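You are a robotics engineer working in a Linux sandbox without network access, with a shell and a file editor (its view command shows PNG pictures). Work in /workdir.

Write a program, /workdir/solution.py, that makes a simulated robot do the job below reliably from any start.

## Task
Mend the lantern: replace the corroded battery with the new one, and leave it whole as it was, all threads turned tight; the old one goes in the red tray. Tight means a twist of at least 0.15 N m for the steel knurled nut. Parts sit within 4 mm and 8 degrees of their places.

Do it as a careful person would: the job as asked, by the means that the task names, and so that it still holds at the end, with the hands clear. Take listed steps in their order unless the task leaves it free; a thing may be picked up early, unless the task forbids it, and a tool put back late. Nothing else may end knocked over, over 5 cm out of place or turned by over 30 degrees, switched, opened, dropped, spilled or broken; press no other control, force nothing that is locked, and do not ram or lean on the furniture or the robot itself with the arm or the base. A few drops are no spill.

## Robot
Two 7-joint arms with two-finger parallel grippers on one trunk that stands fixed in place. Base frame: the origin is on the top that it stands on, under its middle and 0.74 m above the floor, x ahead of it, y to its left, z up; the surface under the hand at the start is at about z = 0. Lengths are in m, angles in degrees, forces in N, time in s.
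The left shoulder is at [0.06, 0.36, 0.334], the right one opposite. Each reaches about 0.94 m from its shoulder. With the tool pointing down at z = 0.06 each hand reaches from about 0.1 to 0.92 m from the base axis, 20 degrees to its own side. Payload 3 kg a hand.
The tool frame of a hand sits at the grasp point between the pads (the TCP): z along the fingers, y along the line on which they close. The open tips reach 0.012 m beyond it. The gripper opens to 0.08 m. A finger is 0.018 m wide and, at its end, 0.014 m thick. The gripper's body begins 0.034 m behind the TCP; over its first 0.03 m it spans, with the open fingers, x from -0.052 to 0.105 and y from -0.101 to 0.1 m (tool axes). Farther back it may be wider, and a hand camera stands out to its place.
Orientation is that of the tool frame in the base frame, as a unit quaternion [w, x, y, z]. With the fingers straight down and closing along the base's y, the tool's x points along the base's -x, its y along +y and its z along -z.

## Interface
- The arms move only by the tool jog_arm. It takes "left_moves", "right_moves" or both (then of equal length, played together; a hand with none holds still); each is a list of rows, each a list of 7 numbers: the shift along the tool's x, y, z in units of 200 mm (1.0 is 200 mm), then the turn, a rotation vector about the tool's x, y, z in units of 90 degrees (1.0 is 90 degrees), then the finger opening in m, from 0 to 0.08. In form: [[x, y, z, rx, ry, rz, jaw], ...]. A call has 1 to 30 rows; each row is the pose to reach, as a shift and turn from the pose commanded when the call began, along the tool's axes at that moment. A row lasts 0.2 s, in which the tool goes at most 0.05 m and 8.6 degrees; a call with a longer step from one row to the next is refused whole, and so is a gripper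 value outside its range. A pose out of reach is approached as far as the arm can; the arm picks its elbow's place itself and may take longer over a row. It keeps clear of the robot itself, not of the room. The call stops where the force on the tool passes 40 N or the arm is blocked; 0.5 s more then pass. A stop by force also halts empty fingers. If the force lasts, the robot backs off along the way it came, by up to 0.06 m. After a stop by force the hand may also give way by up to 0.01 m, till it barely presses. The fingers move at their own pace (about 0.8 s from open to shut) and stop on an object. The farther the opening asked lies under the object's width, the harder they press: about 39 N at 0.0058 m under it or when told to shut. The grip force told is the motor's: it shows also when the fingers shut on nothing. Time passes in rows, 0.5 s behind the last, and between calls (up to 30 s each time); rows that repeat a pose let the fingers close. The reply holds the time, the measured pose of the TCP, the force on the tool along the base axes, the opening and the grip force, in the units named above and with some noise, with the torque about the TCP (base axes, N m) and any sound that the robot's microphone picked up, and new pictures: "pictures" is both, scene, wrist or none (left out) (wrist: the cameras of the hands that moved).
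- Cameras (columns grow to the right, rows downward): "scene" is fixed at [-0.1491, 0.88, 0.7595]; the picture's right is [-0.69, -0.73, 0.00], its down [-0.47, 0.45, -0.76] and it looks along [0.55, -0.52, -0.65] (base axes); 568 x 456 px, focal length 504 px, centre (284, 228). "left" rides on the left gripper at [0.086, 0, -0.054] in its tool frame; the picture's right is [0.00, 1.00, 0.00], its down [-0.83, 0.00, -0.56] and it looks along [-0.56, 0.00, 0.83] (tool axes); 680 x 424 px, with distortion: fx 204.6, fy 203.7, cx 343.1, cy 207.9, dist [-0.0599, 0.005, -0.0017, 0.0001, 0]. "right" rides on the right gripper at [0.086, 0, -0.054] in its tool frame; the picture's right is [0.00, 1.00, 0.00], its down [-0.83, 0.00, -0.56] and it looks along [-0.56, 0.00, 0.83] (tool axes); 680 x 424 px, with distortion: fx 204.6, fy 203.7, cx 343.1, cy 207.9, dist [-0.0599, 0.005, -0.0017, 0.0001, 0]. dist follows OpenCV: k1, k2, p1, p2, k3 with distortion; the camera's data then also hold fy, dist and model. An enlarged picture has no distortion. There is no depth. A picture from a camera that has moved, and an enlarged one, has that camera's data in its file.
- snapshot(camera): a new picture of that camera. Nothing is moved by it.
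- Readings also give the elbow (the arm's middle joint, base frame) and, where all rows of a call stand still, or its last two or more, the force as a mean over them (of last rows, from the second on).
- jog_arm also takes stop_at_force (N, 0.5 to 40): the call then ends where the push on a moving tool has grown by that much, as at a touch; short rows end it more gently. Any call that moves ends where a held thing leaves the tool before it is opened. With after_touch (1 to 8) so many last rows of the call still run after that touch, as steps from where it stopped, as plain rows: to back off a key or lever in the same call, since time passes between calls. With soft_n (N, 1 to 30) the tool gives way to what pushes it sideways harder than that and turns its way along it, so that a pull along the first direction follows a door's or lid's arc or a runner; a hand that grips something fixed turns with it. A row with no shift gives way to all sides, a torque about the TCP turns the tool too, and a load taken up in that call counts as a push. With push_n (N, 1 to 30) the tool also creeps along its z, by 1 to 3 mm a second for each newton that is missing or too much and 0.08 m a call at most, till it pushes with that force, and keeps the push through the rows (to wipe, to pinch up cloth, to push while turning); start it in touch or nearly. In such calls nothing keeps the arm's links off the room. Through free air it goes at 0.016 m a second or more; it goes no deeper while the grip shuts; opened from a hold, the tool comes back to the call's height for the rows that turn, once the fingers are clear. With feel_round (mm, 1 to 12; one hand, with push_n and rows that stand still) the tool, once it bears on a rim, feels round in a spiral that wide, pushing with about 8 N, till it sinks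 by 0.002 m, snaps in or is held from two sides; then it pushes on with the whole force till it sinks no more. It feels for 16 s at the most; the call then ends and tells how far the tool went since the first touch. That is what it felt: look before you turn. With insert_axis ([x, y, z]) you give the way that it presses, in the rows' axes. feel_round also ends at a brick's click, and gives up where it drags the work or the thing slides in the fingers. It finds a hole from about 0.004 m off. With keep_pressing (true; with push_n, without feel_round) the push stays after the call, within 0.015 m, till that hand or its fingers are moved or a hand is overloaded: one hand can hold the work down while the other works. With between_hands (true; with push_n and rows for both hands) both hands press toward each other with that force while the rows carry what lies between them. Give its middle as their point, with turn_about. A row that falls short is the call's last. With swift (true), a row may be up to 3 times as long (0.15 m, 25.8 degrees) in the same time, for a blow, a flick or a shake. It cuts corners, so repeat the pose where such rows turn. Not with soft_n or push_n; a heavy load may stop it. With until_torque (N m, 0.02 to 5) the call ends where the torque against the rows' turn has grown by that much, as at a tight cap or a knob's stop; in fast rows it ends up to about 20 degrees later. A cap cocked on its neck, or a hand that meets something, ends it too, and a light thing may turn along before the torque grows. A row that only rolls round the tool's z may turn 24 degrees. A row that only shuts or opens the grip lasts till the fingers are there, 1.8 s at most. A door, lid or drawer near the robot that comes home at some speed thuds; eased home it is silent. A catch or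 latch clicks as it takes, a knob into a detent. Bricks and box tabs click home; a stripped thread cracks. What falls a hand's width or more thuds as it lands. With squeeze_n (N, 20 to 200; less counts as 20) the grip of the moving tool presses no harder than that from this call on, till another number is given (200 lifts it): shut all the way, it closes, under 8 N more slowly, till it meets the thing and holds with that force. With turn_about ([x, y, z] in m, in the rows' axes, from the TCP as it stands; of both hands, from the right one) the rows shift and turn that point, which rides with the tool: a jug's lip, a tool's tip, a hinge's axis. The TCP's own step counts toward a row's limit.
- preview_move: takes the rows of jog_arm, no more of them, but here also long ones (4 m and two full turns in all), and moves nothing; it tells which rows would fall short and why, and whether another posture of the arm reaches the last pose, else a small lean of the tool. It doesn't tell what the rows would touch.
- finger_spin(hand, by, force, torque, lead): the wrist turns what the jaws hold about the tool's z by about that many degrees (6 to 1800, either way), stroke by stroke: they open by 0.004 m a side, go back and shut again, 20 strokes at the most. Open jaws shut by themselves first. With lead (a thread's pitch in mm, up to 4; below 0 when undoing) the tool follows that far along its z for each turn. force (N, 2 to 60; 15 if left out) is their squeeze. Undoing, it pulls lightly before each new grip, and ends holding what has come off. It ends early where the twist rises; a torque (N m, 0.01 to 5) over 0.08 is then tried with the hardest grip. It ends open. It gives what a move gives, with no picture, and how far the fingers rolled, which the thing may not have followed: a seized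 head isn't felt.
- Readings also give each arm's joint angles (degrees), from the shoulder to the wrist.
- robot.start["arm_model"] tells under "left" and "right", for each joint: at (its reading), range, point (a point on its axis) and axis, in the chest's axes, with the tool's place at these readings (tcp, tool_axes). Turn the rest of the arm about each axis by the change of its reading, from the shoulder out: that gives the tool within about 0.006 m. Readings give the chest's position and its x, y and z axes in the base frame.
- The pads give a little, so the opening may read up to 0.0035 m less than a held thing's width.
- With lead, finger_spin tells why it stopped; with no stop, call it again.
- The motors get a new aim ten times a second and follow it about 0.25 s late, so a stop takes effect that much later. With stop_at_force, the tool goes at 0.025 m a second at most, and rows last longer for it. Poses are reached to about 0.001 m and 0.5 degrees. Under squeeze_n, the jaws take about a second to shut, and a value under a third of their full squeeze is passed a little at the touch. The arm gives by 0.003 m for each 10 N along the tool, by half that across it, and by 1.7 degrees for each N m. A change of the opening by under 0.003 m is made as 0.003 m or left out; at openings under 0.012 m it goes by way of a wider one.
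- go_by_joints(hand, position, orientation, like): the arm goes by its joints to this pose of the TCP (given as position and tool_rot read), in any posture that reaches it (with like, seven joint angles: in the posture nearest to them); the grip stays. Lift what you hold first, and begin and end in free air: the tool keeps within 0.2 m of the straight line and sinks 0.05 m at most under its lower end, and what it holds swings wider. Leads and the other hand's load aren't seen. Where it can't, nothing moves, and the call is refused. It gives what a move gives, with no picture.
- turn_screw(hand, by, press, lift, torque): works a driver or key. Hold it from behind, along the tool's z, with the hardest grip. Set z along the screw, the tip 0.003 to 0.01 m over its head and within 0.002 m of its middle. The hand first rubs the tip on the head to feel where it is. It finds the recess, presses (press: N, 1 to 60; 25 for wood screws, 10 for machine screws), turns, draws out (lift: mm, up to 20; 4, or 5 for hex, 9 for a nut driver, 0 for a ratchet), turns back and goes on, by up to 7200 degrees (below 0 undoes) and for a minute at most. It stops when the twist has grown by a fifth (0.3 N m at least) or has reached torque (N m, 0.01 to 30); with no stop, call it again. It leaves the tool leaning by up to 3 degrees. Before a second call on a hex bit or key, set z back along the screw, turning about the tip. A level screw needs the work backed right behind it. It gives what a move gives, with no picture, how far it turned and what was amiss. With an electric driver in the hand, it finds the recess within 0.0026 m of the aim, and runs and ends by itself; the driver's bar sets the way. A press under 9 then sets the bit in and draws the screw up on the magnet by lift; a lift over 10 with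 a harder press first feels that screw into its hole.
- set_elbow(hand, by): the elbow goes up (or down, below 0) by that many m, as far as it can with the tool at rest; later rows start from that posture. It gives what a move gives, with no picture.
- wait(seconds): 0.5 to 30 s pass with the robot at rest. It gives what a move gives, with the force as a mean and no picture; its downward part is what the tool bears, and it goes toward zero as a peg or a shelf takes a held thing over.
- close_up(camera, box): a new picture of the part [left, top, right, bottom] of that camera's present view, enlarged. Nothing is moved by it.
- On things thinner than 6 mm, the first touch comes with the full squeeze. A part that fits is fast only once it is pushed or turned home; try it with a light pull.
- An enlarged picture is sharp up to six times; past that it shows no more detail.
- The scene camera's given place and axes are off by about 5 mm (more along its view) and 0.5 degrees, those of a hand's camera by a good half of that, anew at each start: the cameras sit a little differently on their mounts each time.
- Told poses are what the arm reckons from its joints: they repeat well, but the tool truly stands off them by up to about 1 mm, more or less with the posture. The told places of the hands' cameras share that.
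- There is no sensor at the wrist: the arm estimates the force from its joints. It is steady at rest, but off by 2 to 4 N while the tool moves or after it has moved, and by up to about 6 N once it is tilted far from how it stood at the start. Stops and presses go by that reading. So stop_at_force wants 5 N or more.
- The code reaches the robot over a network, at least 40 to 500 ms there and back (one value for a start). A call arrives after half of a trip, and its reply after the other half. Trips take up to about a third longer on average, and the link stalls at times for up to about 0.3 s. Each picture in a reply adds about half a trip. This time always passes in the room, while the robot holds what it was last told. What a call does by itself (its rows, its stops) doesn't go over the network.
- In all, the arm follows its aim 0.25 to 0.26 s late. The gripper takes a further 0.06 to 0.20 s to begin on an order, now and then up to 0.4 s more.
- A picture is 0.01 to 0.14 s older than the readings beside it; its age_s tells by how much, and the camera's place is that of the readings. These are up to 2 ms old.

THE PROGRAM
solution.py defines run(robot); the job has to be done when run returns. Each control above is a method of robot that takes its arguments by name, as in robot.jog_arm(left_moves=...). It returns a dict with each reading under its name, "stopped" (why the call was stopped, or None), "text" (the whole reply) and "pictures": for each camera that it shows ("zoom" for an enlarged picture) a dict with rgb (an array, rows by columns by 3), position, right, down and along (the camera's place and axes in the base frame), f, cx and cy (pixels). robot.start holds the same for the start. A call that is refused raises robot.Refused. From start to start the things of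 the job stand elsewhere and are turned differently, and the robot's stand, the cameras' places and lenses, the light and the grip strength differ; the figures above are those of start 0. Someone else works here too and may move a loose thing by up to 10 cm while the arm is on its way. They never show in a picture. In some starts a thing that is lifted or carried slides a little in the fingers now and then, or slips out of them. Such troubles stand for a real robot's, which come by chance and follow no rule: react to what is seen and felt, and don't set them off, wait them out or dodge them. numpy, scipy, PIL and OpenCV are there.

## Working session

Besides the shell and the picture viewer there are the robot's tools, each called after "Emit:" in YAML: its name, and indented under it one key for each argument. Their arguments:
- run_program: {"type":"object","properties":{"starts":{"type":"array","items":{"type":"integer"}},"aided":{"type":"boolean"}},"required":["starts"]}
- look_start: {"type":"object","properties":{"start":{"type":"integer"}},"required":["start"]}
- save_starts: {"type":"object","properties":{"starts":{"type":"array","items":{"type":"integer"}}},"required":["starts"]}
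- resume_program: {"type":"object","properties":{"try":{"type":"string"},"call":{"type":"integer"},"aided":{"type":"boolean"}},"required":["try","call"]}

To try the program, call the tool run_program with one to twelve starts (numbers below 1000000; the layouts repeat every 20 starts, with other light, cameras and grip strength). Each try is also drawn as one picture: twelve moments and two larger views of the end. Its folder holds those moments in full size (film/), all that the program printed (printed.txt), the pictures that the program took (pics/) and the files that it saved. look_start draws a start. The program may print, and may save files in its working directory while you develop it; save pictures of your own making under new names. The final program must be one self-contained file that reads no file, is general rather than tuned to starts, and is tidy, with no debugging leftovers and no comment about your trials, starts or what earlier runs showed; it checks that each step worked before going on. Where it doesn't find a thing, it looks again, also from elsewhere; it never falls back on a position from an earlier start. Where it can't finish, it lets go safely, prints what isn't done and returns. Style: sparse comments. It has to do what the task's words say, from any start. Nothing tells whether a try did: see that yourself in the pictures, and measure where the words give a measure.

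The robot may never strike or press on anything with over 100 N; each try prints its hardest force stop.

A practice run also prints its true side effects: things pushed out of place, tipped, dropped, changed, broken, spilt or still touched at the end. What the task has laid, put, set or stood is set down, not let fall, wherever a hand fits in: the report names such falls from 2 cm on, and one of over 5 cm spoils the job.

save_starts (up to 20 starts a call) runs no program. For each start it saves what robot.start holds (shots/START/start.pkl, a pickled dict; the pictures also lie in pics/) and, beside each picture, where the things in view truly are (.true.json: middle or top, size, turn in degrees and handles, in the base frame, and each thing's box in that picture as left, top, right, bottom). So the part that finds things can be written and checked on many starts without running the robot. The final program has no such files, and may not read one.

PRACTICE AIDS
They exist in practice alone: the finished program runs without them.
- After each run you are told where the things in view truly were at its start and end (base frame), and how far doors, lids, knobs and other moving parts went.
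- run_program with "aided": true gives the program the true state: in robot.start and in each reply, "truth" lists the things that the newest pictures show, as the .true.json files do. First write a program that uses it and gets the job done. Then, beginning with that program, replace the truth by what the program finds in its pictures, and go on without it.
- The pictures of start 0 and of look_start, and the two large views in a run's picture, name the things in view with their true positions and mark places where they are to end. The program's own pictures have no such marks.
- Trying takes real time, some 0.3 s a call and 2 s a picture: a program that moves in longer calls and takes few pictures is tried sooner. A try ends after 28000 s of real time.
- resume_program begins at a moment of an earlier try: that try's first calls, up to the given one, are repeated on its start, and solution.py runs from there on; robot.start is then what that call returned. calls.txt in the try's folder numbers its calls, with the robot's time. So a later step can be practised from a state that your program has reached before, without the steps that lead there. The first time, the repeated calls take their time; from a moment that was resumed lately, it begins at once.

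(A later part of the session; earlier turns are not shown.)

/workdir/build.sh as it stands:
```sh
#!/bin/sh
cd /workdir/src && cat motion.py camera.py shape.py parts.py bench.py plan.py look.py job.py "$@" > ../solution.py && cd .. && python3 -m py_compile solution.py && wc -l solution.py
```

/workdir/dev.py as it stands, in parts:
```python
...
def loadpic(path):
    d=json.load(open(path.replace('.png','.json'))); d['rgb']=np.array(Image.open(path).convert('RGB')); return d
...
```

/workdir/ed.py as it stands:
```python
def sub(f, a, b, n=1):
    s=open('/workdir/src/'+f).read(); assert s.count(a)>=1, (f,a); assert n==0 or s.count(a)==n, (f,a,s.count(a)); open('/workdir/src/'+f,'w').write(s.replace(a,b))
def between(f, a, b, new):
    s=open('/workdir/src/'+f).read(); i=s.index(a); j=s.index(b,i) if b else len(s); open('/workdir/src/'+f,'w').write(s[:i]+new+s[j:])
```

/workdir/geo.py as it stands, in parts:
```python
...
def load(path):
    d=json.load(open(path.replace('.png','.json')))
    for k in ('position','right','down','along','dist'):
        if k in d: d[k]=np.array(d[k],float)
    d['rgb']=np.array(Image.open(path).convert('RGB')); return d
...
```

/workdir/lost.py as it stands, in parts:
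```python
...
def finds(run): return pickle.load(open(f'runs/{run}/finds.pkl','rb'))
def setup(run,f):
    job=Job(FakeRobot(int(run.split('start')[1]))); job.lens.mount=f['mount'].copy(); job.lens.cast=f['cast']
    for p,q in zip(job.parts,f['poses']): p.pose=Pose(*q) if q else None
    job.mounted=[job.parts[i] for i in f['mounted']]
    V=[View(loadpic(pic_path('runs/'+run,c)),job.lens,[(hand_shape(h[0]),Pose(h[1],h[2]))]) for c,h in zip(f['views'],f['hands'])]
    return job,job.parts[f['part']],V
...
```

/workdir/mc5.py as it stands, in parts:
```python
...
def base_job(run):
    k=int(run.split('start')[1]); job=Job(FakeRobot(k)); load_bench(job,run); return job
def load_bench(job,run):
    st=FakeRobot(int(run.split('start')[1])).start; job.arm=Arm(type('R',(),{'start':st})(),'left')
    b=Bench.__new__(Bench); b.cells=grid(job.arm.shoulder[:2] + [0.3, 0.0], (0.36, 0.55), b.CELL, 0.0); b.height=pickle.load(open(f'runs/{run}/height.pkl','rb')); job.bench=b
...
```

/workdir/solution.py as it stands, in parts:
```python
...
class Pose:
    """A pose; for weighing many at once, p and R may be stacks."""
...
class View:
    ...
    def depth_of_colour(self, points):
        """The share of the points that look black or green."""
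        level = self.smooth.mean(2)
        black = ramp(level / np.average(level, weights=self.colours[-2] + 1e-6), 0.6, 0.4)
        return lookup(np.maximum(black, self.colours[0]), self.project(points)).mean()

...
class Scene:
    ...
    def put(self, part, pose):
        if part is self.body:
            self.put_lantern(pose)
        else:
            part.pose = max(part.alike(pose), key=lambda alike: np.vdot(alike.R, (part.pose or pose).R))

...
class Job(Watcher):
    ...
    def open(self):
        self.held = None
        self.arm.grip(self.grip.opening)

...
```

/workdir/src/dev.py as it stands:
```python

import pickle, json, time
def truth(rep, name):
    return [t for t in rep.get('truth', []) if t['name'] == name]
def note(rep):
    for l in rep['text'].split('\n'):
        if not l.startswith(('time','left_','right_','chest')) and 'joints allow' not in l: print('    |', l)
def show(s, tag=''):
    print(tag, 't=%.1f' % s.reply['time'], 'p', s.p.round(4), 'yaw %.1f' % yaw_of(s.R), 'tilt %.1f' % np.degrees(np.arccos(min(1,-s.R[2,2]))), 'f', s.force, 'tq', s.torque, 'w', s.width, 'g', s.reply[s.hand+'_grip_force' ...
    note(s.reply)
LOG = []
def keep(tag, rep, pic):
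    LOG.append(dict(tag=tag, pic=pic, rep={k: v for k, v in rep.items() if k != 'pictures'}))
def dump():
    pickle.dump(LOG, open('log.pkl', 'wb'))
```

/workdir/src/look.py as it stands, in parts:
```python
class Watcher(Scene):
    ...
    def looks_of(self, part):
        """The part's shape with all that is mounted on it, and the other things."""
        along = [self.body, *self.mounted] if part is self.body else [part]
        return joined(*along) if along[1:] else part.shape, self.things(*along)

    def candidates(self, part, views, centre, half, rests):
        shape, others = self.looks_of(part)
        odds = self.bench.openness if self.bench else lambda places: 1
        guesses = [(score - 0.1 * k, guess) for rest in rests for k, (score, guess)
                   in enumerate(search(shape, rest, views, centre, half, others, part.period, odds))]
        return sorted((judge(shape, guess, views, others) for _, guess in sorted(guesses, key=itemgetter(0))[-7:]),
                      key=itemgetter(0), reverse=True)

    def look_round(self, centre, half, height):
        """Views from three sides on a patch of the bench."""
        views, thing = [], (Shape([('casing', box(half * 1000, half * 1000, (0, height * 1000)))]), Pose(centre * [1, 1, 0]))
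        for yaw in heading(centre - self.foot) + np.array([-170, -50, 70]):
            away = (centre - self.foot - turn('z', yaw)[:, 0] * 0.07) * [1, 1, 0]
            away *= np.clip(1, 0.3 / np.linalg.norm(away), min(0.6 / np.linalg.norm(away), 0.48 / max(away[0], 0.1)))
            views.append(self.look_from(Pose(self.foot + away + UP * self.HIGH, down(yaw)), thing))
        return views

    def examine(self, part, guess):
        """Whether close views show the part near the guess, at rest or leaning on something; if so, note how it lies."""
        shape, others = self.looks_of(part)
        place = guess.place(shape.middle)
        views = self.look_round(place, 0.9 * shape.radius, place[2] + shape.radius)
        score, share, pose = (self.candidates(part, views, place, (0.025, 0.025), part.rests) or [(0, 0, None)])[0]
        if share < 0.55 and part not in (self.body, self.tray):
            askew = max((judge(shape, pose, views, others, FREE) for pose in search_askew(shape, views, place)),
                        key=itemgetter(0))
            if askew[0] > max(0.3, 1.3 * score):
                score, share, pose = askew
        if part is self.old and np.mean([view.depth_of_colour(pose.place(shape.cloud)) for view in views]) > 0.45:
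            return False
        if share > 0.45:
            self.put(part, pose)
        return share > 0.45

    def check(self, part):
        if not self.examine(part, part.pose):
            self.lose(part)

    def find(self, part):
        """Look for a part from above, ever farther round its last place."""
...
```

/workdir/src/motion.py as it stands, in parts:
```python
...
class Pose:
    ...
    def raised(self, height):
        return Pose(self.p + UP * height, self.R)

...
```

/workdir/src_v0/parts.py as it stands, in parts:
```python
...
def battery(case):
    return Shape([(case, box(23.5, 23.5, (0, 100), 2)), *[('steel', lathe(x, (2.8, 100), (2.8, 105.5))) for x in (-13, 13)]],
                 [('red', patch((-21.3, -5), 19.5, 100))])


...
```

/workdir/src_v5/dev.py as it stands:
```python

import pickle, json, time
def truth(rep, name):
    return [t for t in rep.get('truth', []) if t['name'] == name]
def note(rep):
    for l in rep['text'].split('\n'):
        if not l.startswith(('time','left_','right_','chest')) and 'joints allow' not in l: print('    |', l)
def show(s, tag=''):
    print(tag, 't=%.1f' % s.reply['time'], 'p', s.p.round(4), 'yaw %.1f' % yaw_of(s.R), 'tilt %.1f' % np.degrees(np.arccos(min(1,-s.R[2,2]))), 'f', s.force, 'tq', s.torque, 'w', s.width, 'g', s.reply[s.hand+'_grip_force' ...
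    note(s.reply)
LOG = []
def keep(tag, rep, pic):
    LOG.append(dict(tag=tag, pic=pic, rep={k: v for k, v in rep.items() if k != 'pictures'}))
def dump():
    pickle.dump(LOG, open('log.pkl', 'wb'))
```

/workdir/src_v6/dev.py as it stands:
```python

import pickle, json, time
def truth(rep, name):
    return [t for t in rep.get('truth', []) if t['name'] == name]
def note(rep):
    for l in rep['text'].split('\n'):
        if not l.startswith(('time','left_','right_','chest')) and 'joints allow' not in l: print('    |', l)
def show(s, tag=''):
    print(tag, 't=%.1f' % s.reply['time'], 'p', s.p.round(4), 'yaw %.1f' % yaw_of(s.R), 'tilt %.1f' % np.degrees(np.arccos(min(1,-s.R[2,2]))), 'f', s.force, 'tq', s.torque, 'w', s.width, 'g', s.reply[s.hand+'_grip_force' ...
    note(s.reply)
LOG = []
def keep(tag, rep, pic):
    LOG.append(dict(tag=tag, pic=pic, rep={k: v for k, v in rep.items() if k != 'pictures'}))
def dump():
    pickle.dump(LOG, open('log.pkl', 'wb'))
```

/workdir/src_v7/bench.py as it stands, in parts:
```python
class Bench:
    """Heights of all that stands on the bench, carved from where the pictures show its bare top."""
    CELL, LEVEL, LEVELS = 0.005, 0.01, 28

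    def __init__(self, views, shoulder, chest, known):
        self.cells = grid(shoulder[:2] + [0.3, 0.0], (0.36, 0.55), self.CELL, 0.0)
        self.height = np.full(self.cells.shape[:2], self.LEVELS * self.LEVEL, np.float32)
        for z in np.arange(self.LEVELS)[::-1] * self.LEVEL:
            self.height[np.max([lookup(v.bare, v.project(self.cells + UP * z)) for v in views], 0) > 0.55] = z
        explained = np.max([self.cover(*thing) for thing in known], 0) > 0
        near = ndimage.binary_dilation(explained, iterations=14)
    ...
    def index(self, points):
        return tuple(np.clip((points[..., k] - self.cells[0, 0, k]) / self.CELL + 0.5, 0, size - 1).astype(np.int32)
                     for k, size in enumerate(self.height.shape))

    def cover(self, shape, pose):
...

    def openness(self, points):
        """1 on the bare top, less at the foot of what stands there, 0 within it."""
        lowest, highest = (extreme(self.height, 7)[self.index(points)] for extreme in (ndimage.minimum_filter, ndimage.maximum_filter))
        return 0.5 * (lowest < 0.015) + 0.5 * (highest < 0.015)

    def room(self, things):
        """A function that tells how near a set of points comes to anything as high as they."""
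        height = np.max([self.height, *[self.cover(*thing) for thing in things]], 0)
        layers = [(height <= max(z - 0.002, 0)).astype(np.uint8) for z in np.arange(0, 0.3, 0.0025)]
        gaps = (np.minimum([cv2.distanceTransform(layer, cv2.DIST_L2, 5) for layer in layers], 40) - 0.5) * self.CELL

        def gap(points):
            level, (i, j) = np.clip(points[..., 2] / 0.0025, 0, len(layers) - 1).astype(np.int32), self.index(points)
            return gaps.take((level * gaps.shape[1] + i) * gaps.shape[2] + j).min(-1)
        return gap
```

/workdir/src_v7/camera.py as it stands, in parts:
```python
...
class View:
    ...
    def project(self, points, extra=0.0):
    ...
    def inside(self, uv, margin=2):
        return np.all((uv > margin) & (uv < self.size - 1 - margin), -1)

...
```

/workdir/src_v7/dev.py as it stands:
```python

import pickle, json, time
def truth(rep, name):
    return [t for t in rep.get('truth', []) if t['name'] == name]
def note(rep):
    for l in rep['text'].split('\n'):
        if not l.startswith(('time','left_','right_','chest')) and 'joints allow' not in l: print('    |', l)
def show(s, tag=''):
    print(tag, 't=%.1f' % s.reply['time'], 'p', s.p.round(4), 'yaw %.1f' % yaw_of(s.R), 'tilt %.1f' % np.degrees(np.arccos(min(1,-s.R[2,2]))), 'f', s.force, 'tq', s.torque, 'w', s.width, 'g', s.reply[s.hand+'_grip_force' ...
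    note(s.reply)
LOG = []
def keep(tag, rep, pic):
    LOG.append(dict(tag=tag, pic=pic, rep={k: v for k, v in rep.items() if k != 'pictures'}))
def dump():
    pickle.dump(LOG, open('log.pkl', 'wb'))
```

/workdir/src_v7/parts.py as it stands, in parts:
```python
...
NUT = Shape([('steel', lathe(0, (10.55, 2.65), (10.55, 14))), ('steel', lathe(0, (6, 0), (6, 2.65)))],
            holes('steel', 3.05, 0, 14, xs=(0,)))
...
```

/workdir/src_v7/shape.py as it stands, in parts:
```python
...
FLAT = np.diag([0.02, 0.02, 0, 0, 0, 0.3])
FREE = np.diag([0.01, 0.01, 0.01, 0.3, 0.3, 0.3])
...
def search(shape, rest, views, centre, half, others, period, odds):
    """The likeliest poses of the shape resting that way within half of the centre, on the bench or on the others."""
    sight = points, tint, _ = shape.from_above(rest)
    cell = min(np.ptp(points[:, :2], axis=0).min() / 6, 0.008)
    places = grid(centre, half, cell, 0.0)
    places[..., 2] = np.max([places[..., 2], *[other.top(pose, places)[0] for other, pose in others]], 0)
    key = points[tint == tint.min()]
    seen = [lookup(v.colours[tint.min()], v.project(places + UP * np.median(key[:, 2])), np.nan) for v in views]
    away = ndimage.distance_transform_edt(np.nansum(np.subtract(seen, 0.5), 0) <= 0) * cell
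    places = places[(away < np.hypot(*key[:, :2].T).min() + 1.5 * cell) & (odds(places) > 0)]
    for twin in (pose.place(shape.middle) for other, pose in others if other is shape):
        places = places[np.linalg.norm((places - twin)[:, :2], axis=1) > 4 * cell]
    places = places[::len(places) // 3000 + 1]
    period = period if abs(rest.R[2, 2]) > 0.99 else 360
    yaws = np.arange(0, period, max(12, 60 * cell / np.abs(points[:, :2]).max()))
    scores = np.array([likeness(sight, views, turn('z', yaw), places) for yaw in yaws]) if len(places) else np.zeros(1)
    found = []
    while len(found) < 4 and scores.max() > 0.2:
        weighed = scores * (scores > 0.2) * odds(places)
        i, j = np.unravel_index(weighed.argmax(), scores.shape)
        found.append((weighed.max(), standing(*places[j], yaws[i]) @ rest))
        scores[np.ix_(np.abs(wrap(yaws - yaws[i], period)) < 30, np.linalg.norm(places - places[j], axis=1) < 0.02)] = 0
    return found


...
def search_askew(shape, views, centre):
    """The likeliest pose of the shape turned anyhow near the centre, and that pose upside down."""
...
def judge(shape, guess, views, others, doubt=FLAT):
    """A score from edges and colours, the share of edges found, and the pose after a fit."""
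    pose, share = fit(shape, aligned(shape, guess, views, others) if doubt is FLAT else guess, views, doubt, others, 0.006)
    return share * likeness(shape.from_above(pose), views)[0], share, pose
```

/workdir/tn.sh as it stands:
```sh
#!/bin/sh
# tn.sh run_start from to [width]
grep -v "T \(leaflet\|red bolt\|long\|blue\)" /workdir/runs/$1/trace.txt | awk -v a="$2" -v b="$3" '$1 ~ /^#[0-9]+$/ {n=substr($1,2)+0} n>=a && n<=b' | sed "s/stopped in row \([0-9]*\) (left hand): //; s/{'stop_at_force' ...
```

View /workdir/v/a.png

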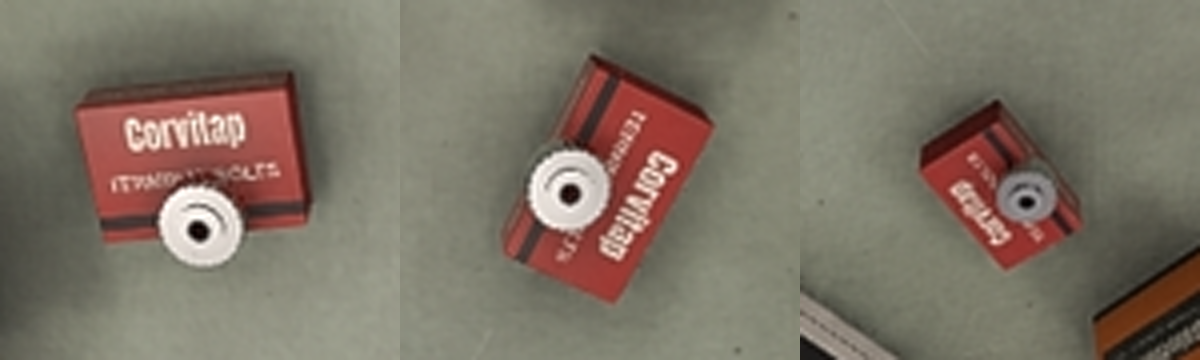

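```bash
cd /workdir && grep -n "fit NUT\|^!!" runs/036_start195/trace.txt | head -24 | cut -c1-130; cat > t31.py <<'E'
from t24 import *
import glob
run='036_start195'
job=base_job(run)
i,j=job.bench.index(np.array([0.40,0.28,0])); print((job.bench.height[i-8:i+10,j-9:j+11]*100).round().astype(int))
I=[]
for f in sorted(glob.glob(f'runs/{run}/pics/*_left.png')+glob.glob(f'runs/{run}/pics/*_zoom.png')):
    v=View(loadpic(f),job.lens); uv=v.project(np.array([[0.35,0.231,0.01],[0.40,0.28,0.02]]))
    if v.inside(uv,5).all():
        c=uv.mean(0); s=np.linalg.norm(uv[0]-uv[1])*2.2
        M=np.array([[150/s,0,75-c[0]*150/s],[0,150/s,75-c[1]*150/s]]); im=cv2.warpAffine(cv2.imread(f),M,(150,150),flags=cv2.INTER_CUBIC)
        cv2.putText(im,f.split('/')[-1][:3],(2,12),0,0.45,(0,255,255)); I.append(im)
print(len(I)); I+= [I[0]*0]*(-len(I)%10)
cv2.imwrite('v/a.png',np.vstack([np.hstack(I[k:k+10]) for k in range(0,len(I),10)]))
E
grep -n "def loadpic" -A6 dev.py; python3 t31.py
```

```text
54:    fit NUT see [0.3693 0.4477 0.131 ] yaw -73.4 tilt 0.0 moved [ 0. -0.  0.] -0.5 share 0.95 
130:    fit NUT see [0.3503 0.2308 0.    ] yaw -147.0 tilt 0.0 moved [0.2 0.8 0. ] -7.0 share 0.93 
137:    fit NUT see [0.3971 0.3661 0.131 ] yaw -73.4 tilt 0.0 moved [ 0.  -0.1  0. ] -0.4 share 0.89 
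208:!! Trouble stopped in row 8 (left hand): the held thing left the tool; the commanded pose is now the measured one
239:    fit NUT see [0.3508 0.2319 0.    ] yaw 48.8 tilt 0.0 moved [-0.2  0.9  0. ] -3.0 share 0.98 
251:    fit NUT see [0.3797 0.1797 0.    ] yaw -73.3 tilt 0.0 moved [-0.4 -0.3  0. ] 6.7 share 0.88 
448:!! Trouble no grip on the hood
463:!! Trouble the hood is not where it was
583:    fit NUT see [0.3799 0.18   0.    ] yaw -73.0 tilt 0.0 moved [-0.3  0.1  0. ] -7.7 share 0.94 
588:    fit NUT sight [0.3805 0.1793 0.0002] yaw -73.2 tilt 0.2 moved [ 0.2 -0.6 -0.3] 0.0 share 0.95 
594:    fit NUT see_hold [0.3987 0.3655 0.1833] yaw -70.3 tilt 0.7 moved [ 0.   0.  -0.2] 0.0 share 0.92 
691:    fit NUT see [0.4013 0.3693 0.131 ] yaw -94.4 tilt 0.0 moved [-0.4 -0.   0. ] -1.9 share 0.86 
700:    fit NUT see [0.3503 0.2308 0.    ] yaw -147.0 tilt 0.0 moved [0. 0. 0.] 0.0 share 0.00 
701:!! Trouble the nut is not where it was
732:    fit NUT see [0.4021 0.375  0.125 ] yaw -104.8 tilt 0.0 moved [1.7 6.  0. ] -5.0 share 0.86 
740:!! Trouble the hand met something on its way
747:!! Trouble stopped in row 5 (left hand): the force on the tool passed its limit at 48 N (the readings are from after the stop)
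754:!! Trouble stopped in row 3 (left hand): the force on the tool passed its limit at 52 N (the readings are from after the stop)
761:!! Trouble stopped in row 7 (left hand): the force on the tool passed its limit at 78 N (the readings are from after the stop)
768:!! Trouble stopped in row 3 (left hand): the force on the tool passed its limit at 48 N (the readings are from after the stop)
775:!! Trouble the arm fell short
782:!! Trouble stopped in row 4 (left hand): the force on the tool passed its limit at 44 N (the readings are from after the stop)
789:!! Trouble the arm fell short
796:!! Trouble stopped in row 3 (left hand): the force on the tool passed its limit at 96 N (the readings are from after the stop)
5:def loadpic(path):
6-    d=json.load(open(path.replace('.png','.json'))); d['rgb']=np.array(Image.open(path).convert('RGB')); return d
7-def draw(view, items, others=(), scale=1, crop=None, spacing=3):
8-    im=cv2.resize(view.rgb.astype(np.uint8),None,fx=scale,fy=scale,interpolation=cv2.INTER_CUBIC)
9-    allp=[]
10-    for shape,pose in items:
11-        P,_,_=shape.outline(pose,view,spacing,[*others,*[i for i in items if i[0] is not shape or i[1] is not pose]])
[[0 0 0 0 0 0 0 0 0 0 0 0 0 0 0 0 0 0 0 0]
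 [0 0 0 0 0 0 0 0 0 0 0 0 0 0 0 0 0 0 0 0]
 [0 0 0 0 0 0 0 0 0 0 0 0 0 0 0 0 0 0 0 0]
 [0 0 0 0 0 0 0 0 0 0 0 0 0 0 0 0 0 0 0 0]
 [0 0 0 0 0 0 0 0 0 0 0 0 0 0 0 0 0 0 0 0]
 [0 0 0 0 0 3 3 3 3 3 0 0 0 0 0 0 0 0 0 0]
 [0 0 0 0 3 3 4 4 4 4 3 3 3 3 3 0 0 0 0 0]
 [0 0 0 0 3 4 4 4 4 4 4 4 4 4 4 3 3 0 0 0]
 [0 0 0 2 3 4 4 4 5 5 5 5 5 5 4 4 3 0 0 0]
 [0 0 0 2 3 4 4 4 5 5 5 6 5 5 4 3 3 0 0 0]
 [0 0 0 3 3 4 4 4 5 5 5 6 5 5 4 3 3 0 0 0]
 [0 0 0 3 3 4 4 4 5 5 5 5 5 4 4 3 3 0 0 0]
 [0 0 0 3 3 4 4 4 5 5 5 5 5 4 4 3 3 0 0 0]
 [0 0 0 0 3 3 3 4 4 4 4 4 4 4 4 3 0 0 0 0]
 [0 0 0 0 0 0 0 0 3 3 3 3 3 4 3 3 0 0 0 0]
 [0 0 0 0 0 0 0 0 0 0 0 0 0 0 0 0 0 0 0 0]
 [0 0 0 0 0 0 0 0 0 0 0 0 0 0 0 0 0 0 0 0]
 [0 0 0 0 0 0 0 0 0 0 0 0 0 0 0 0 0 0 0 0]]
108
```

View /workdir/v/a.png

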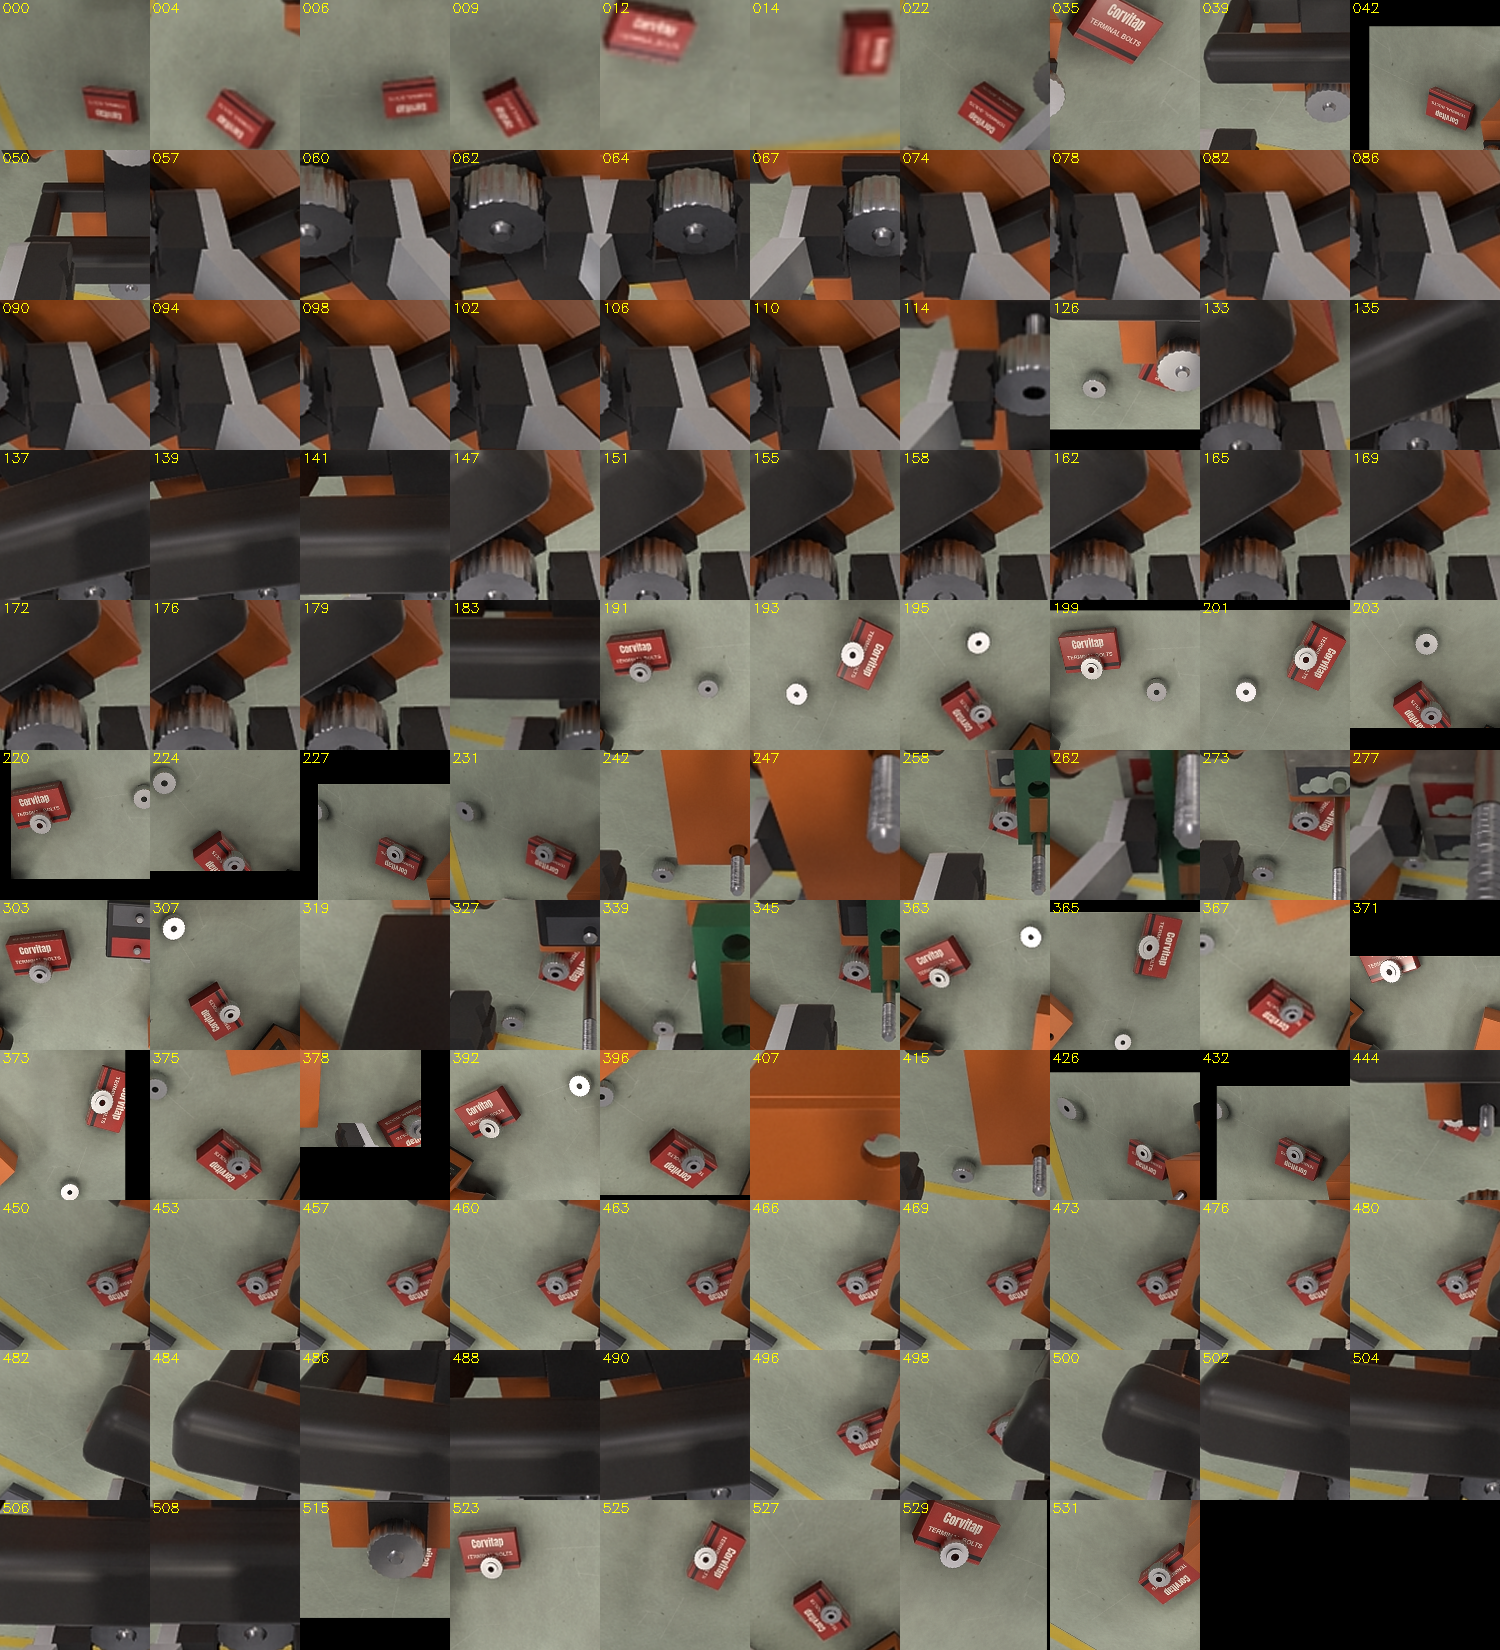

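```bash
cd /workdir && cat > t32.py <<'E'
from t24 import *
run='036_start195'
F=finds(run)
for f in F:
    if f['part'] in (5,6) or f['call']>300:
        job,part,V=setup(run,f); load_bench(job,run); part=job.nuts[1]
        place=np.array([0.40,0.279,0.007])
        if not all(v.inside(v.project(place[None]),8).all() for v in V): continue
        shape,others=job.looks_of(part)
        print(f['call'],f['half'])
        for z in (0,0.01,0.02):
            c=job.candidates(part,V,place,(0.025,0.025),[r.raised(z) for r in part.rests])
            print('  z',z,*['[%.2f %.2f %s tilt %.0f]'%(a,b,(p.place(shape.middle)*1000).round(),np.degrees(np.arccos(p.R[2,2].clip(-1,1)))) for a,b,p in c[:3]])
        c=[judge(shape,p,V,others,FREE) for p in search_askew(shape,V,place)]
        print('  askew',*['[%.2f %.2f %s tilt %.0f]'%(a,b,(p.place(shape.middle)*1000).round(),np.degrees(np.arccos(p.R[2,2].clip(-1,1)))) for a,b,p in c[:3]])
E
python3 t32.py; ./tn.sh 036_start195 138 153 200 | grep -v "jog\|close_up"
```

```text
160 (0.13, 0.13)
  z 0 [0.34 0.61 [398. 285.  11.] tilt 90] [0.29 0.51 [396. 284.  11.] tilt 90] [0.27 0.51 [394. 282.  11.] tilt 90]
  z 0.01 [0.39 0.69 [397. 283.  17.] tilt 180] [0.39 0.64 [396. 283.  17.] tilt 0] [0.34 0.57 [397. 286.  21.] tilt 90]
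  z 0.02 [0.56 0.72 [396. 284.  27.] tilt 180] [0.40 0.59 [396. 284.  27.] tilt 0] [0.32 0.56 [394. 283.  31.] tilt 90]
  askew [0.67 0.82 [395. 284.  22.] tilt 4] [0.67 0.83 [396. 284.  25.] tilt 175]
167 (0.025, 0.025)
  z 0 [0.20 0.43 [400. 282.  11.] tilt 90] [0.20 0.46 [400. 279.   7.] tilt 180] [0.18 0.41 [400. 280.   7.] tilt 0]
  z 0.01 [0.29 0.49 [398. 283.  17.] tilt 0] [0.29 0.51 [398. 282.  17.] tilt 180] [0.24 0.41 [397. 287.  21.] tilt 90]
  z 0.02 [0.48 0.58 [396. 285.  27.] tilt 180] [0.29 0.40 [396. 285.  27.] tilt 0] [0.24 0.39 [394. 283.  31.] tilt 90]
  askew [0.39 0.50 [395. 285.  26.] tilt 13] [0.47 0.57 [396. 285.  27.] tilt 175]
320 (0.13, 0.13)
  z 0 [0.31 0.62 [400. 284.   7.] tilt 0] [0.30 0.63 [400. 284.   7.] tilt 180] [0.27 0.48 [399. 288.  11.] tilt 90]
  z 0.01 [0.42 0.66 [398. 285.  17.] tilt 0] [0.40 0.68 [398. 284.  17.] tilt 180] [0.34 0.60 [395. 285.  21.] tilt 90]
  z 0.02 [0.53 0.72 [396. 285.  27.] tilt 180] [0.46 0.71 [395. 285.  27.] tilt 0] [0.28 0.51 [394. 284.  31.] tilt 90]
  askew [0.58 0.79 [397. 285.  26.] tilt 170] [0.63 0.85 [397. 285.  24.] tilt 10]
327 (0.025, 0.025)
  z 0 [0.20 0.47 [400. 281.  11.] tilt 90] [0.20 0.45 [400. 281.   7.] tilt 180] [0.19 0.41 [395. 291.   7.] tilt 0]
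  z 0.01 [0.31 0.54 [398. 284.  17.] tilt 0] [0.30 0.54 [398. 283.  17.] tilt 180] [0.24 0.39 [396. 287.  21.] tilt 90]
  z 0.02 [0.45 0.59 [396. 285.  27.] tilt 180] [0.32 0.48 [396. 285.  27.] tilt 0] [0.23 0.40 [395. 284.  31.] tilt 90]
  askew [0.46 0.61 [396. 285.  26.] tilt 176] [0.40 0.57 [397. 284.  26.] tilt 12]
473 (0.13, 0.13)
  z 0 [0.29 0.61 [390. 290.  11.] tilt 90] [0.28 0.53 [392. 288.  11.] tilt 90] [0.25 0.57 [401. 279.  11.] tilt 90]
  z 0.01 [0.37 0.60 [398. 283.  17.] tilt 0] [0.36 0.61 [395. 286.  21.] tilt 90] [0.33 0.58 [398. 282.  17.] tilt 180]
  z 0.02 [0.58 0.74 [396. 284.  27.] tilt 180] [0.38 0.56 [396. 285.  27.] tilt 0] [0.37 0.62 [396. 285.  31.] tilt 90]
  askew [0.55 0.72 [395. 285.  25.] tilt 19] [0.58 0.73 [396. 285.  25.] tilt 172]
    fit LIDDED fit_lantern [ 0.3832  0.407  -0.    ] yaw -70.9 tilt 0.0 moved [-0.   0.3  0. ] -0.1 share 0.85 
    fit LIDDED fit_lantern [ 0.3833  0.4071 -0.    ] yaw -70.6 tilt 0.0 moved [0.1 0.1 0. ] 0.3 share 0.80 
    fit LIDDED fit_lantern [ 0.3832  0.4069 -0.    ] yaw -70.8 tilt 0.0 moved [-0.1 -0.2  0. ] -0.2 share 0.76 
  #149 snapshot 
    parking [0.4101 0.19   0.    ] rest 0 tip 0 lean 0 cz 0.0 effort 0.00 0.6s
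SET_DOWN t354
!! Trouble the held thing left the tool; the commanded pose is now the measured one
RECOVER t356
FREE_HAND t356
```

```bash
cd /workdir && cat t28.py | head -40; ls runs/*/finds.pkl | cut -d/ -f2 | cut -d_ -f1 | uniq -c | tr '\n' ' '; grep -h "cands.*half 0.025" runs/0{27,28,29,30,31,32,33,35,36}*/trace.txt | sed 's/cands \(.*\) half 0.025 [0-9.]*s \[\([0-9.]*\) \([0-9.]*\).*/\1 \2 \3/' | awk '$NF>0.45 && $(NF-1)<0.36' | sort | tr -s ' ' | tr '\n' ';'
```

```text
import glob,re,sys
for r in sorted(sum([glob.glob('runs/%s_*/trace.txt'%a) for a in sys.argv[1:]],[])):
    L=open(r).read().split('\n'); n=0; truth={}
    for l in L:
        if l.startswith('  #'): n=l.split()[0]
        if l.startswith('      T '): truth[l[8:].split(' (')[0].split()[-1]]=l[l.index('('):]
        if 'cands' in l and 'half 0.025' in l:
            name=l.split('cands ')[1].split(' half')[0]
            C=re.findall(r'\[([\d.]+) ([\d.]+) r(\d) (\[[^]]*\])',l)
            other=[c for c in C if c[2]!=C[0][2]]
            if other and float(C[0][1])>0.45 and float(other[0][0])>0.8*float(C[0][0]) and 'bridge' not in name:
                print(r[5:-10],n,name,*C[0],'vs',*other[0][:3],truth.get(name.split()[-1],'')[:70])
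      8 022      12 024       6 025       4 027      12 028       6 029      12 031       6 035      12 036  contact bridge 0.30 0.58; corroded battery 0.24 0.48; corroded battery 0.25 0.65; corroded battery 0.27 0.68; corroded battery 0.28 0.66; corroded battery 0.29 0.74; corroded battery 0.33 0.90; new battery 0.31 0.52; nut 0.28 0.49; nut 0.35 0.58;grep: runs/030*/trace.txt: No such file or directory
grep: runs/032*/trace.txt: No such file or directory
grep: runs/033*/trace.txt: No such file or directory
```

```bash
cd /workdir && cat > e9.py <<'E'
from ed import *
sub('shape.py','''    for twin in (pose.place(shape.middle) for other, pose in others if other is shape):
        places = places[np.linalg.norm((places - twin)[:, :2], axis=1) > 4 * cell]
''','')
between('look.py','    def candidates(','    def look_round(','''    def unclaimed(self, part, places):
        """Whether the places are clear of the part's twin: the other nut or the other battery."""
        twins = [other.middle for other in self.parts if other.shape is part.shape and other is not part]
        return np.all([np.linalg.norm((places - twin)[..., :2], axis=-1) > max(0.017, part.shape.radius / 2) for twin in twins], 0)

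    def judged(self, part, guesses, views, doubt=FLAT):
        shape, others = self.looks_of(part)
        found = sorted((judge(shape, guess, views, others, doubt) for guess in guesses), key=itemgetter(0), reverse=True)
        return [(score, share, pose) for score, share, pose in found if self.unclaimed(part, pose.place(shape.middle))]

    def candidates(self, part, views, centre, half, rests):
        def odds(places):
            return self.unclaimed(part, places) * (self.bench.openness(places) if self.bench else 1)

        shape, others = self.looks_of(part)
        guesses = [(score - 0.1 * k, guess) for rest in rests for k, (score, guess)
                   in enumerate(search(shape, rest, views, centre, half, others, part.period, odds))]
        return self.judged(part, [guess for _, guess in sorted(guesses, key=itemgetter(0))[-7:]], views)

''')
between('look.py','    def examine(','    def check(','''    def examine(self, part, guess):
        """Whether close views show the part near the guess, at rest, on clutter or leaning; if so, note how it lies."""
        shape, nothing = self.looks_of(part)[0], [(0, 0, guess)]
        place = guess.place(shape.middle)
        views = self.look_round(place, 0.9 * shape.radius, place[2] + shape.radius)
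        ledges = self.bench.ledges(place) if self.bench and part.grip else ()
        rests = [rest.raised(height) for height in (0, *ledges) for rest in part.rests]
        score, share, pose = (self.candidates(part, views, place, (0.025, 0.025), rests) or nothing)[0]
        if share < 0.55 and part.grip:
            askew = (self.judged(part, search_askew(shape, views, place), views, FREE) or nothing)[0]
            if askew[0] > max(0.3, 1.3 * score):
                score, share, pose = askew
        if share < 0.45 or score < 0.2:
            return False
        if part is self.old and np.mean([view.depth_of_colour(pose.place(shape.cloud)) for view in views]) > 0.45:
            return False
        if len(ledges):
            self.bench.level_under(shape, pose)
        self.put(part, pose)
        return True

''')
between('bench.py','    def openness(','    def room(','''    def openness(self, points):
        """1 on the bare top, less on low clutter and at the foot of what stands there, 0 within it."""
        lowest, highest = (extreme(self.height, 7)[self.index(points)] for extreme in (ndimage.minimum_filter, ndimage.maximum_filter))
        return 0.5 * (lowest < self.LOW) + 0.5 * (highest < 0.015)

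    def ledges(self, place):
        """The heights at which a part may lie on the clutter there; carving makes that seem higher than it is."""
        return np.arange(0.01, min(ndimage.maximum_filter(self.height, 5)[self.index(place)], 0.03) + 0.001, 0.005)

    def level_under(self, shape, pose):
        underside = pose.place(shape.corners)[:, 2].min()
        if underside > 0.008:
            near = ndimage.binary_dilation(self.cover(shape, pose), iterations=12) & (self.height < self.LOW)
            self.height[near] = np.minimum(self.height[near], underside)

''')
sub('bench.py','CELL, LEVEL, LEVELS = 0.005, 0.01, 28','CELL, LEVEL, LEVELS, LOW = 0.005, 0.01, 28, 0.065')
E
python3 e9.py && ./build.sh && head -5 dev.py && cat > t33.py <<'E'
# replay every search of the given runs with the present solution.py
from t24 import *
import glob
def one(a):
    run,i=a; f=finds(run)[i]
    try: job,part,V=setup(run,f)
    except Exception as e: return None
    if f['call']<14: return None
    load_bench(job,run); t=time.process_time()
    if f['half'][0]==0.025:
        job.look_round=lambda *a:V
        shape=job.looks_of(part)[0]
        ok=job.examine(part,Pose(f['centre']-shape.middle))
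        return run,f['call'],part.name,'ex',[(part.middle*1000).round(),part.pose.R[2].round(2)] if ok else None,time.process_time()-t
    c=job.candidates(part,V,f['centre'],f['half'],part.rests); P=[]
    for a,b,p in c:
        m=p.place(part.shape.middle)*1000
        if all(np.linalg.norm(m-o)>30 for o in P): P.append(m.round())
    return run,f['call'],part.name,'fi',P[:3],time.process_time()-t
if __name__=='__main__':
    R=[d[5:-10] for k in ('027','028','029','031','035','036') for d in sorted(glob.glob(f'runs/{k}_*/finds.pkl'))]
    A=[(r,i) for r in R for i in range(len(finds(r)))]
    with Pool(2) as p: O=p.map(one,A,chunksize=4)
    pickle.dump(O,open(sys.argv[1],'wb')); print(len(O))
E
time python3 t33.py new.pkl
```

```text
1638 solution.py
import json, pickle, glob, sys, time
for f in ('motion','camera','shape','parts','bench','plan','look','job'): exec(open(f'/workdir/src/{f}.py').read())
from PIL import Image
np.set_printoptions(precision=4,suppress=True,linewidth=200)
def loadpic(path):
Still running in the background as job /tmp/bash_jobs.1000/dd7f6f00fa7d (pid 5673).
```

```bash
cd /workdir && cat > t34.py <<'E'
import pickle,re,numpy as np,sys
O=[o for o in pickle.load(open(sys.argv[1],'rb')) if o]; print(len(O),'max time',max(o[-1] for o in O))
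T={}
def old(run):
    if run not in T:
        T[run]={}; n=0; truth={}
        for l in open(f'runs/{run}/trace.txt'):
            if l.startswith('  #'): n=int(l.split()[0][1:])
            if l.startswith('      T '): truth[l[8:].split(' (')[0].split()[-1]]=l[l.index('('):].strip()
            if l.startswith('    cands'): T[run][n]=[(float(a),float(b),int(r),np.array(p.split(),float)) for a,b,r,p in re.findall(r'\[([\d.]+) ([\d.]+) r(\d) \[([^]]*)\]',l)],dict(truth)
    return T[run]
for run,call,name,kind,res,t in O:
    C,truth=old(run)[call]; tr=truth.get(name.split()[-1],'')[:45]
    if kind=='ex':
        was=C and C[0][1]>0.45
        if bool(was)!=bool(res) or (res and np.linalg.norm(res[0]-C[0][3])>3): print(run,call,name,'EX old',C[:1],'new',res,tr)
    elif C and C[0][0]>0.3 and not (res and np.linalg.norm(res[0]-C[0][3])<15): print(run,call,name,'FI old',C[:1],'new',res,tr)
E
python3 t34.py new.pkl | sed 's/array//g; s/  */ /g'
```

```text
439 max time 8.670453425999995
029_start153 264 nut FI old [(0.31, 0.6, 1, ([493., 282., 11.]))] new [([400., 411., 132.]), ([375., 377., 138.])] (0.33, 0.62, 0.007, 106.0, 0) (0.4, 0.412, 0.
029_start153 428 hood EX old [(0.12, 0.18, 0, ([375., 368., 102.]))] new [([376., 358., 97.]), ([-0.78, -0.49, 0.4 ])] (0.376, 0.359, 0.097, -151.0, 67)
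029_start155 210 nut FI old [(0.46, 0.73, 2, ([232., 76., 7.]))] new [([689., 600., 7.]), ([581., 653., 11.]), ([626., 661., 11.])] (0.376, 0.201, 0.007, 162.0, 0)
029_start155 427 corroded battery EX old [(0.46, 0.81, 0, ([164., 264., 52.]))] new None (0.244, 0.272, 0.024, -157.0, 90)
029_start158 234 hood EX old [(0.32, 0.38, 0, ([417., 529., 24.]))] new [([416., 532., 31.]), ([-0.14, -0.02, 0.99])] (0.416, 0.53, 0.031, -85.0, 8)
035_start175 326 handle EX old [(0.14, 0.29, 0, ([425., 420., 22.]))] new [([445., 426., 41.]), ([ 0. , -1. , 0.07])] (0.445, 0.426, 0.041, -78.0, 86)
035_start176 403 nut EX old [(0.34, 0.41, 0, ([391., 185., 7.]))] new [([391., 184., 9.]), ([-0.06, -0.05, 1. ])] (0.39, 0.184, 0.007, 178.0, 0) (0.384, 0.371,
035_start176 436 nut EX old [(0.38, 0.45, 0, ([360., 216., 7.]))] new [([361., 216., 9.]), ([-0.01, -0.03, 1. ])] (0.36, 0.216, 0.007, -43.0, 0)
035_start177 339 handle EX old [(0.32, 0.45, 4, ([465., 552., 22.]))] new [([468., 549., 23.]), ([-0.19, -0. , -0.98])] (0.469, 0.549, 0.023, -32.0, 169)
035_start178 459 handle EX old [(0.11, 0.24, 1, ([493., 385., 21.]))] new [([481., 384., 42.]), ([ 0. , -1. , 0.02])] (0.481, 0.384, 0.042, -88.0, 89)
035_start178 485 handle EX old [(0.11, 0.26, 1, ([495., 373., 21.]))] new [([481., 384., 41.]), ([ 0. , -1. , 0.02])] (0.481, 0.384, 0.042, -88.0, 89)
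035_start178 593 handle EX old [(0.12, 0.25, 1, ([483., 393., 21.]))] new [([481., 384., 42.]), ([ 0. , -1. , 0.02])] (0.481, 0.384, 0.042, -88.0, 89)
036_start195 160 nut FI old [(0.68, 0.81, 0, ([350., 231., 7.]))] new [([397., 284., 11.]), ([493., 84., 7.]), ([386., 93., 7.])] 
036_start195 167 nut EX old [(0.54, 0.62, 0, ([351., 231., 7.]))] new None 
036_start195 473 nut FI old [(0.73, 0.94, 0, ([401., 369., 138.]))] new [([400., 290., 11.]), ([386., 96., 7.])] 
036_start195 479 nut EX old [(0.37, 0.61, 0, ([400., 369., 132.]))] new None 
```

```bash
cd /workdir && ./tn.sh 029_start155 180 225 200 | grep "cands\|T steel\|DROP\|!!" | cut -c1-190; cat > t35.py <<'E'
from t24 import *
run='029_start155'
f=[f for f in finds(run) if f['call']==210][0]
job,part,V=setup(run,f); load_bench(job,run)
for low in (0.015,0.065):
    Bench.LOW=low
    print(low,*['[%.2f %.2f %s]'%(a,b,(p.place(NUT.middle)*1000).round()) for a,b,p in job.candidates(part,V,f['centre'],f['half'],part.rests)])
I=[]
for run in ('029_start155','036_start195','036_start198'):
    load_bench(job,run); h=job.bench.height
    img=cv2.applyColorMap((np.sqrt(h/0.28)*255).astype(np.uint8),cv2.COLORMAP_JET); img[h==0]=255; I.append(cv2.resize(img[::-1,::-1],None,fx=2,fy=2,interpolation=0))
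cv2.imwrite('v/a.png',np.hstack(I))
E
python3 t35.py
```

```text
    cands nut half 0.025 1.4s [0.10 0.22 r2 [515 212   7]] [0.10 0.23 r0 [515 214   7]] [0.08 0.20 r1 [512 222  11]] [0.07 0.27 r1 [511 240  11]]
    cands nut half 0.2 5.6s [0.22 0.62 r1 [510 249  11]] [0.21 0.59 r1 [509 270  11]] [0.21 0.45 r2 [505 268   7]] [0.17 0.41 r2 [504 457   7]]
    cands nut half 0.025 1.1s [0.11 0.25 r1 [506 256  11]] [0.10 0.22 r1 [505 263  11]] [0.10 0.24 r0 [516 213   7]] [0.06 0.16 r2 [515 220   7]]
    cands nut half 0.025 1.3s [0.15 0.31 r1 [502 453  11]] [0.13 0.27 r1 [499 456  11]] [0.11 0.22 r1 [500 453  11]] [0.10 0.21 r2 [500 455   7]]
    cands nut half 0.35 8.0s [0.46 0.73 r2 [232  76   7]] [0.39 0.69 r1 [234  80  11]] [0.35 0.61 r0 [233  81   7]] [0.31 0.71 r1 [231  76  11]]
    cands nut half 0.025 1.0s [0.50 0.71 r1 [233  80  11]] [0.31 0.48 r1 [231  78  11]] [0.29 0.50 r0 [231  80   7]] [0.27 0.42 r1 [232  80  11]]
0.015 [0.23 0.60 [634. 673.  11.]] [0.16 0.39 [689. 600.   7.]] [0.12 0.44 [722. 686.  11.]] [0.11 0.54 [632. 663.   7.]] [0.10 0.45 [624. 658.   7.]] [0.06 0.28 [703. 605.   7.]] [0.06 0.27 [572. 662.  11.]]
0.065 [0.16 0.39 [689. 600.   7.]] [0.16 0.39 [581. 653.  11.]] [0.12 0.55 [626. 661.  11.]] [0.11 0.37 [629. 664.   7.]] [0.10 0.54 [632. 663.   7.]] [0.07 0.39 [628. 659.  11.]] [0.06 0.28 [703. 605.   7.]]
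```

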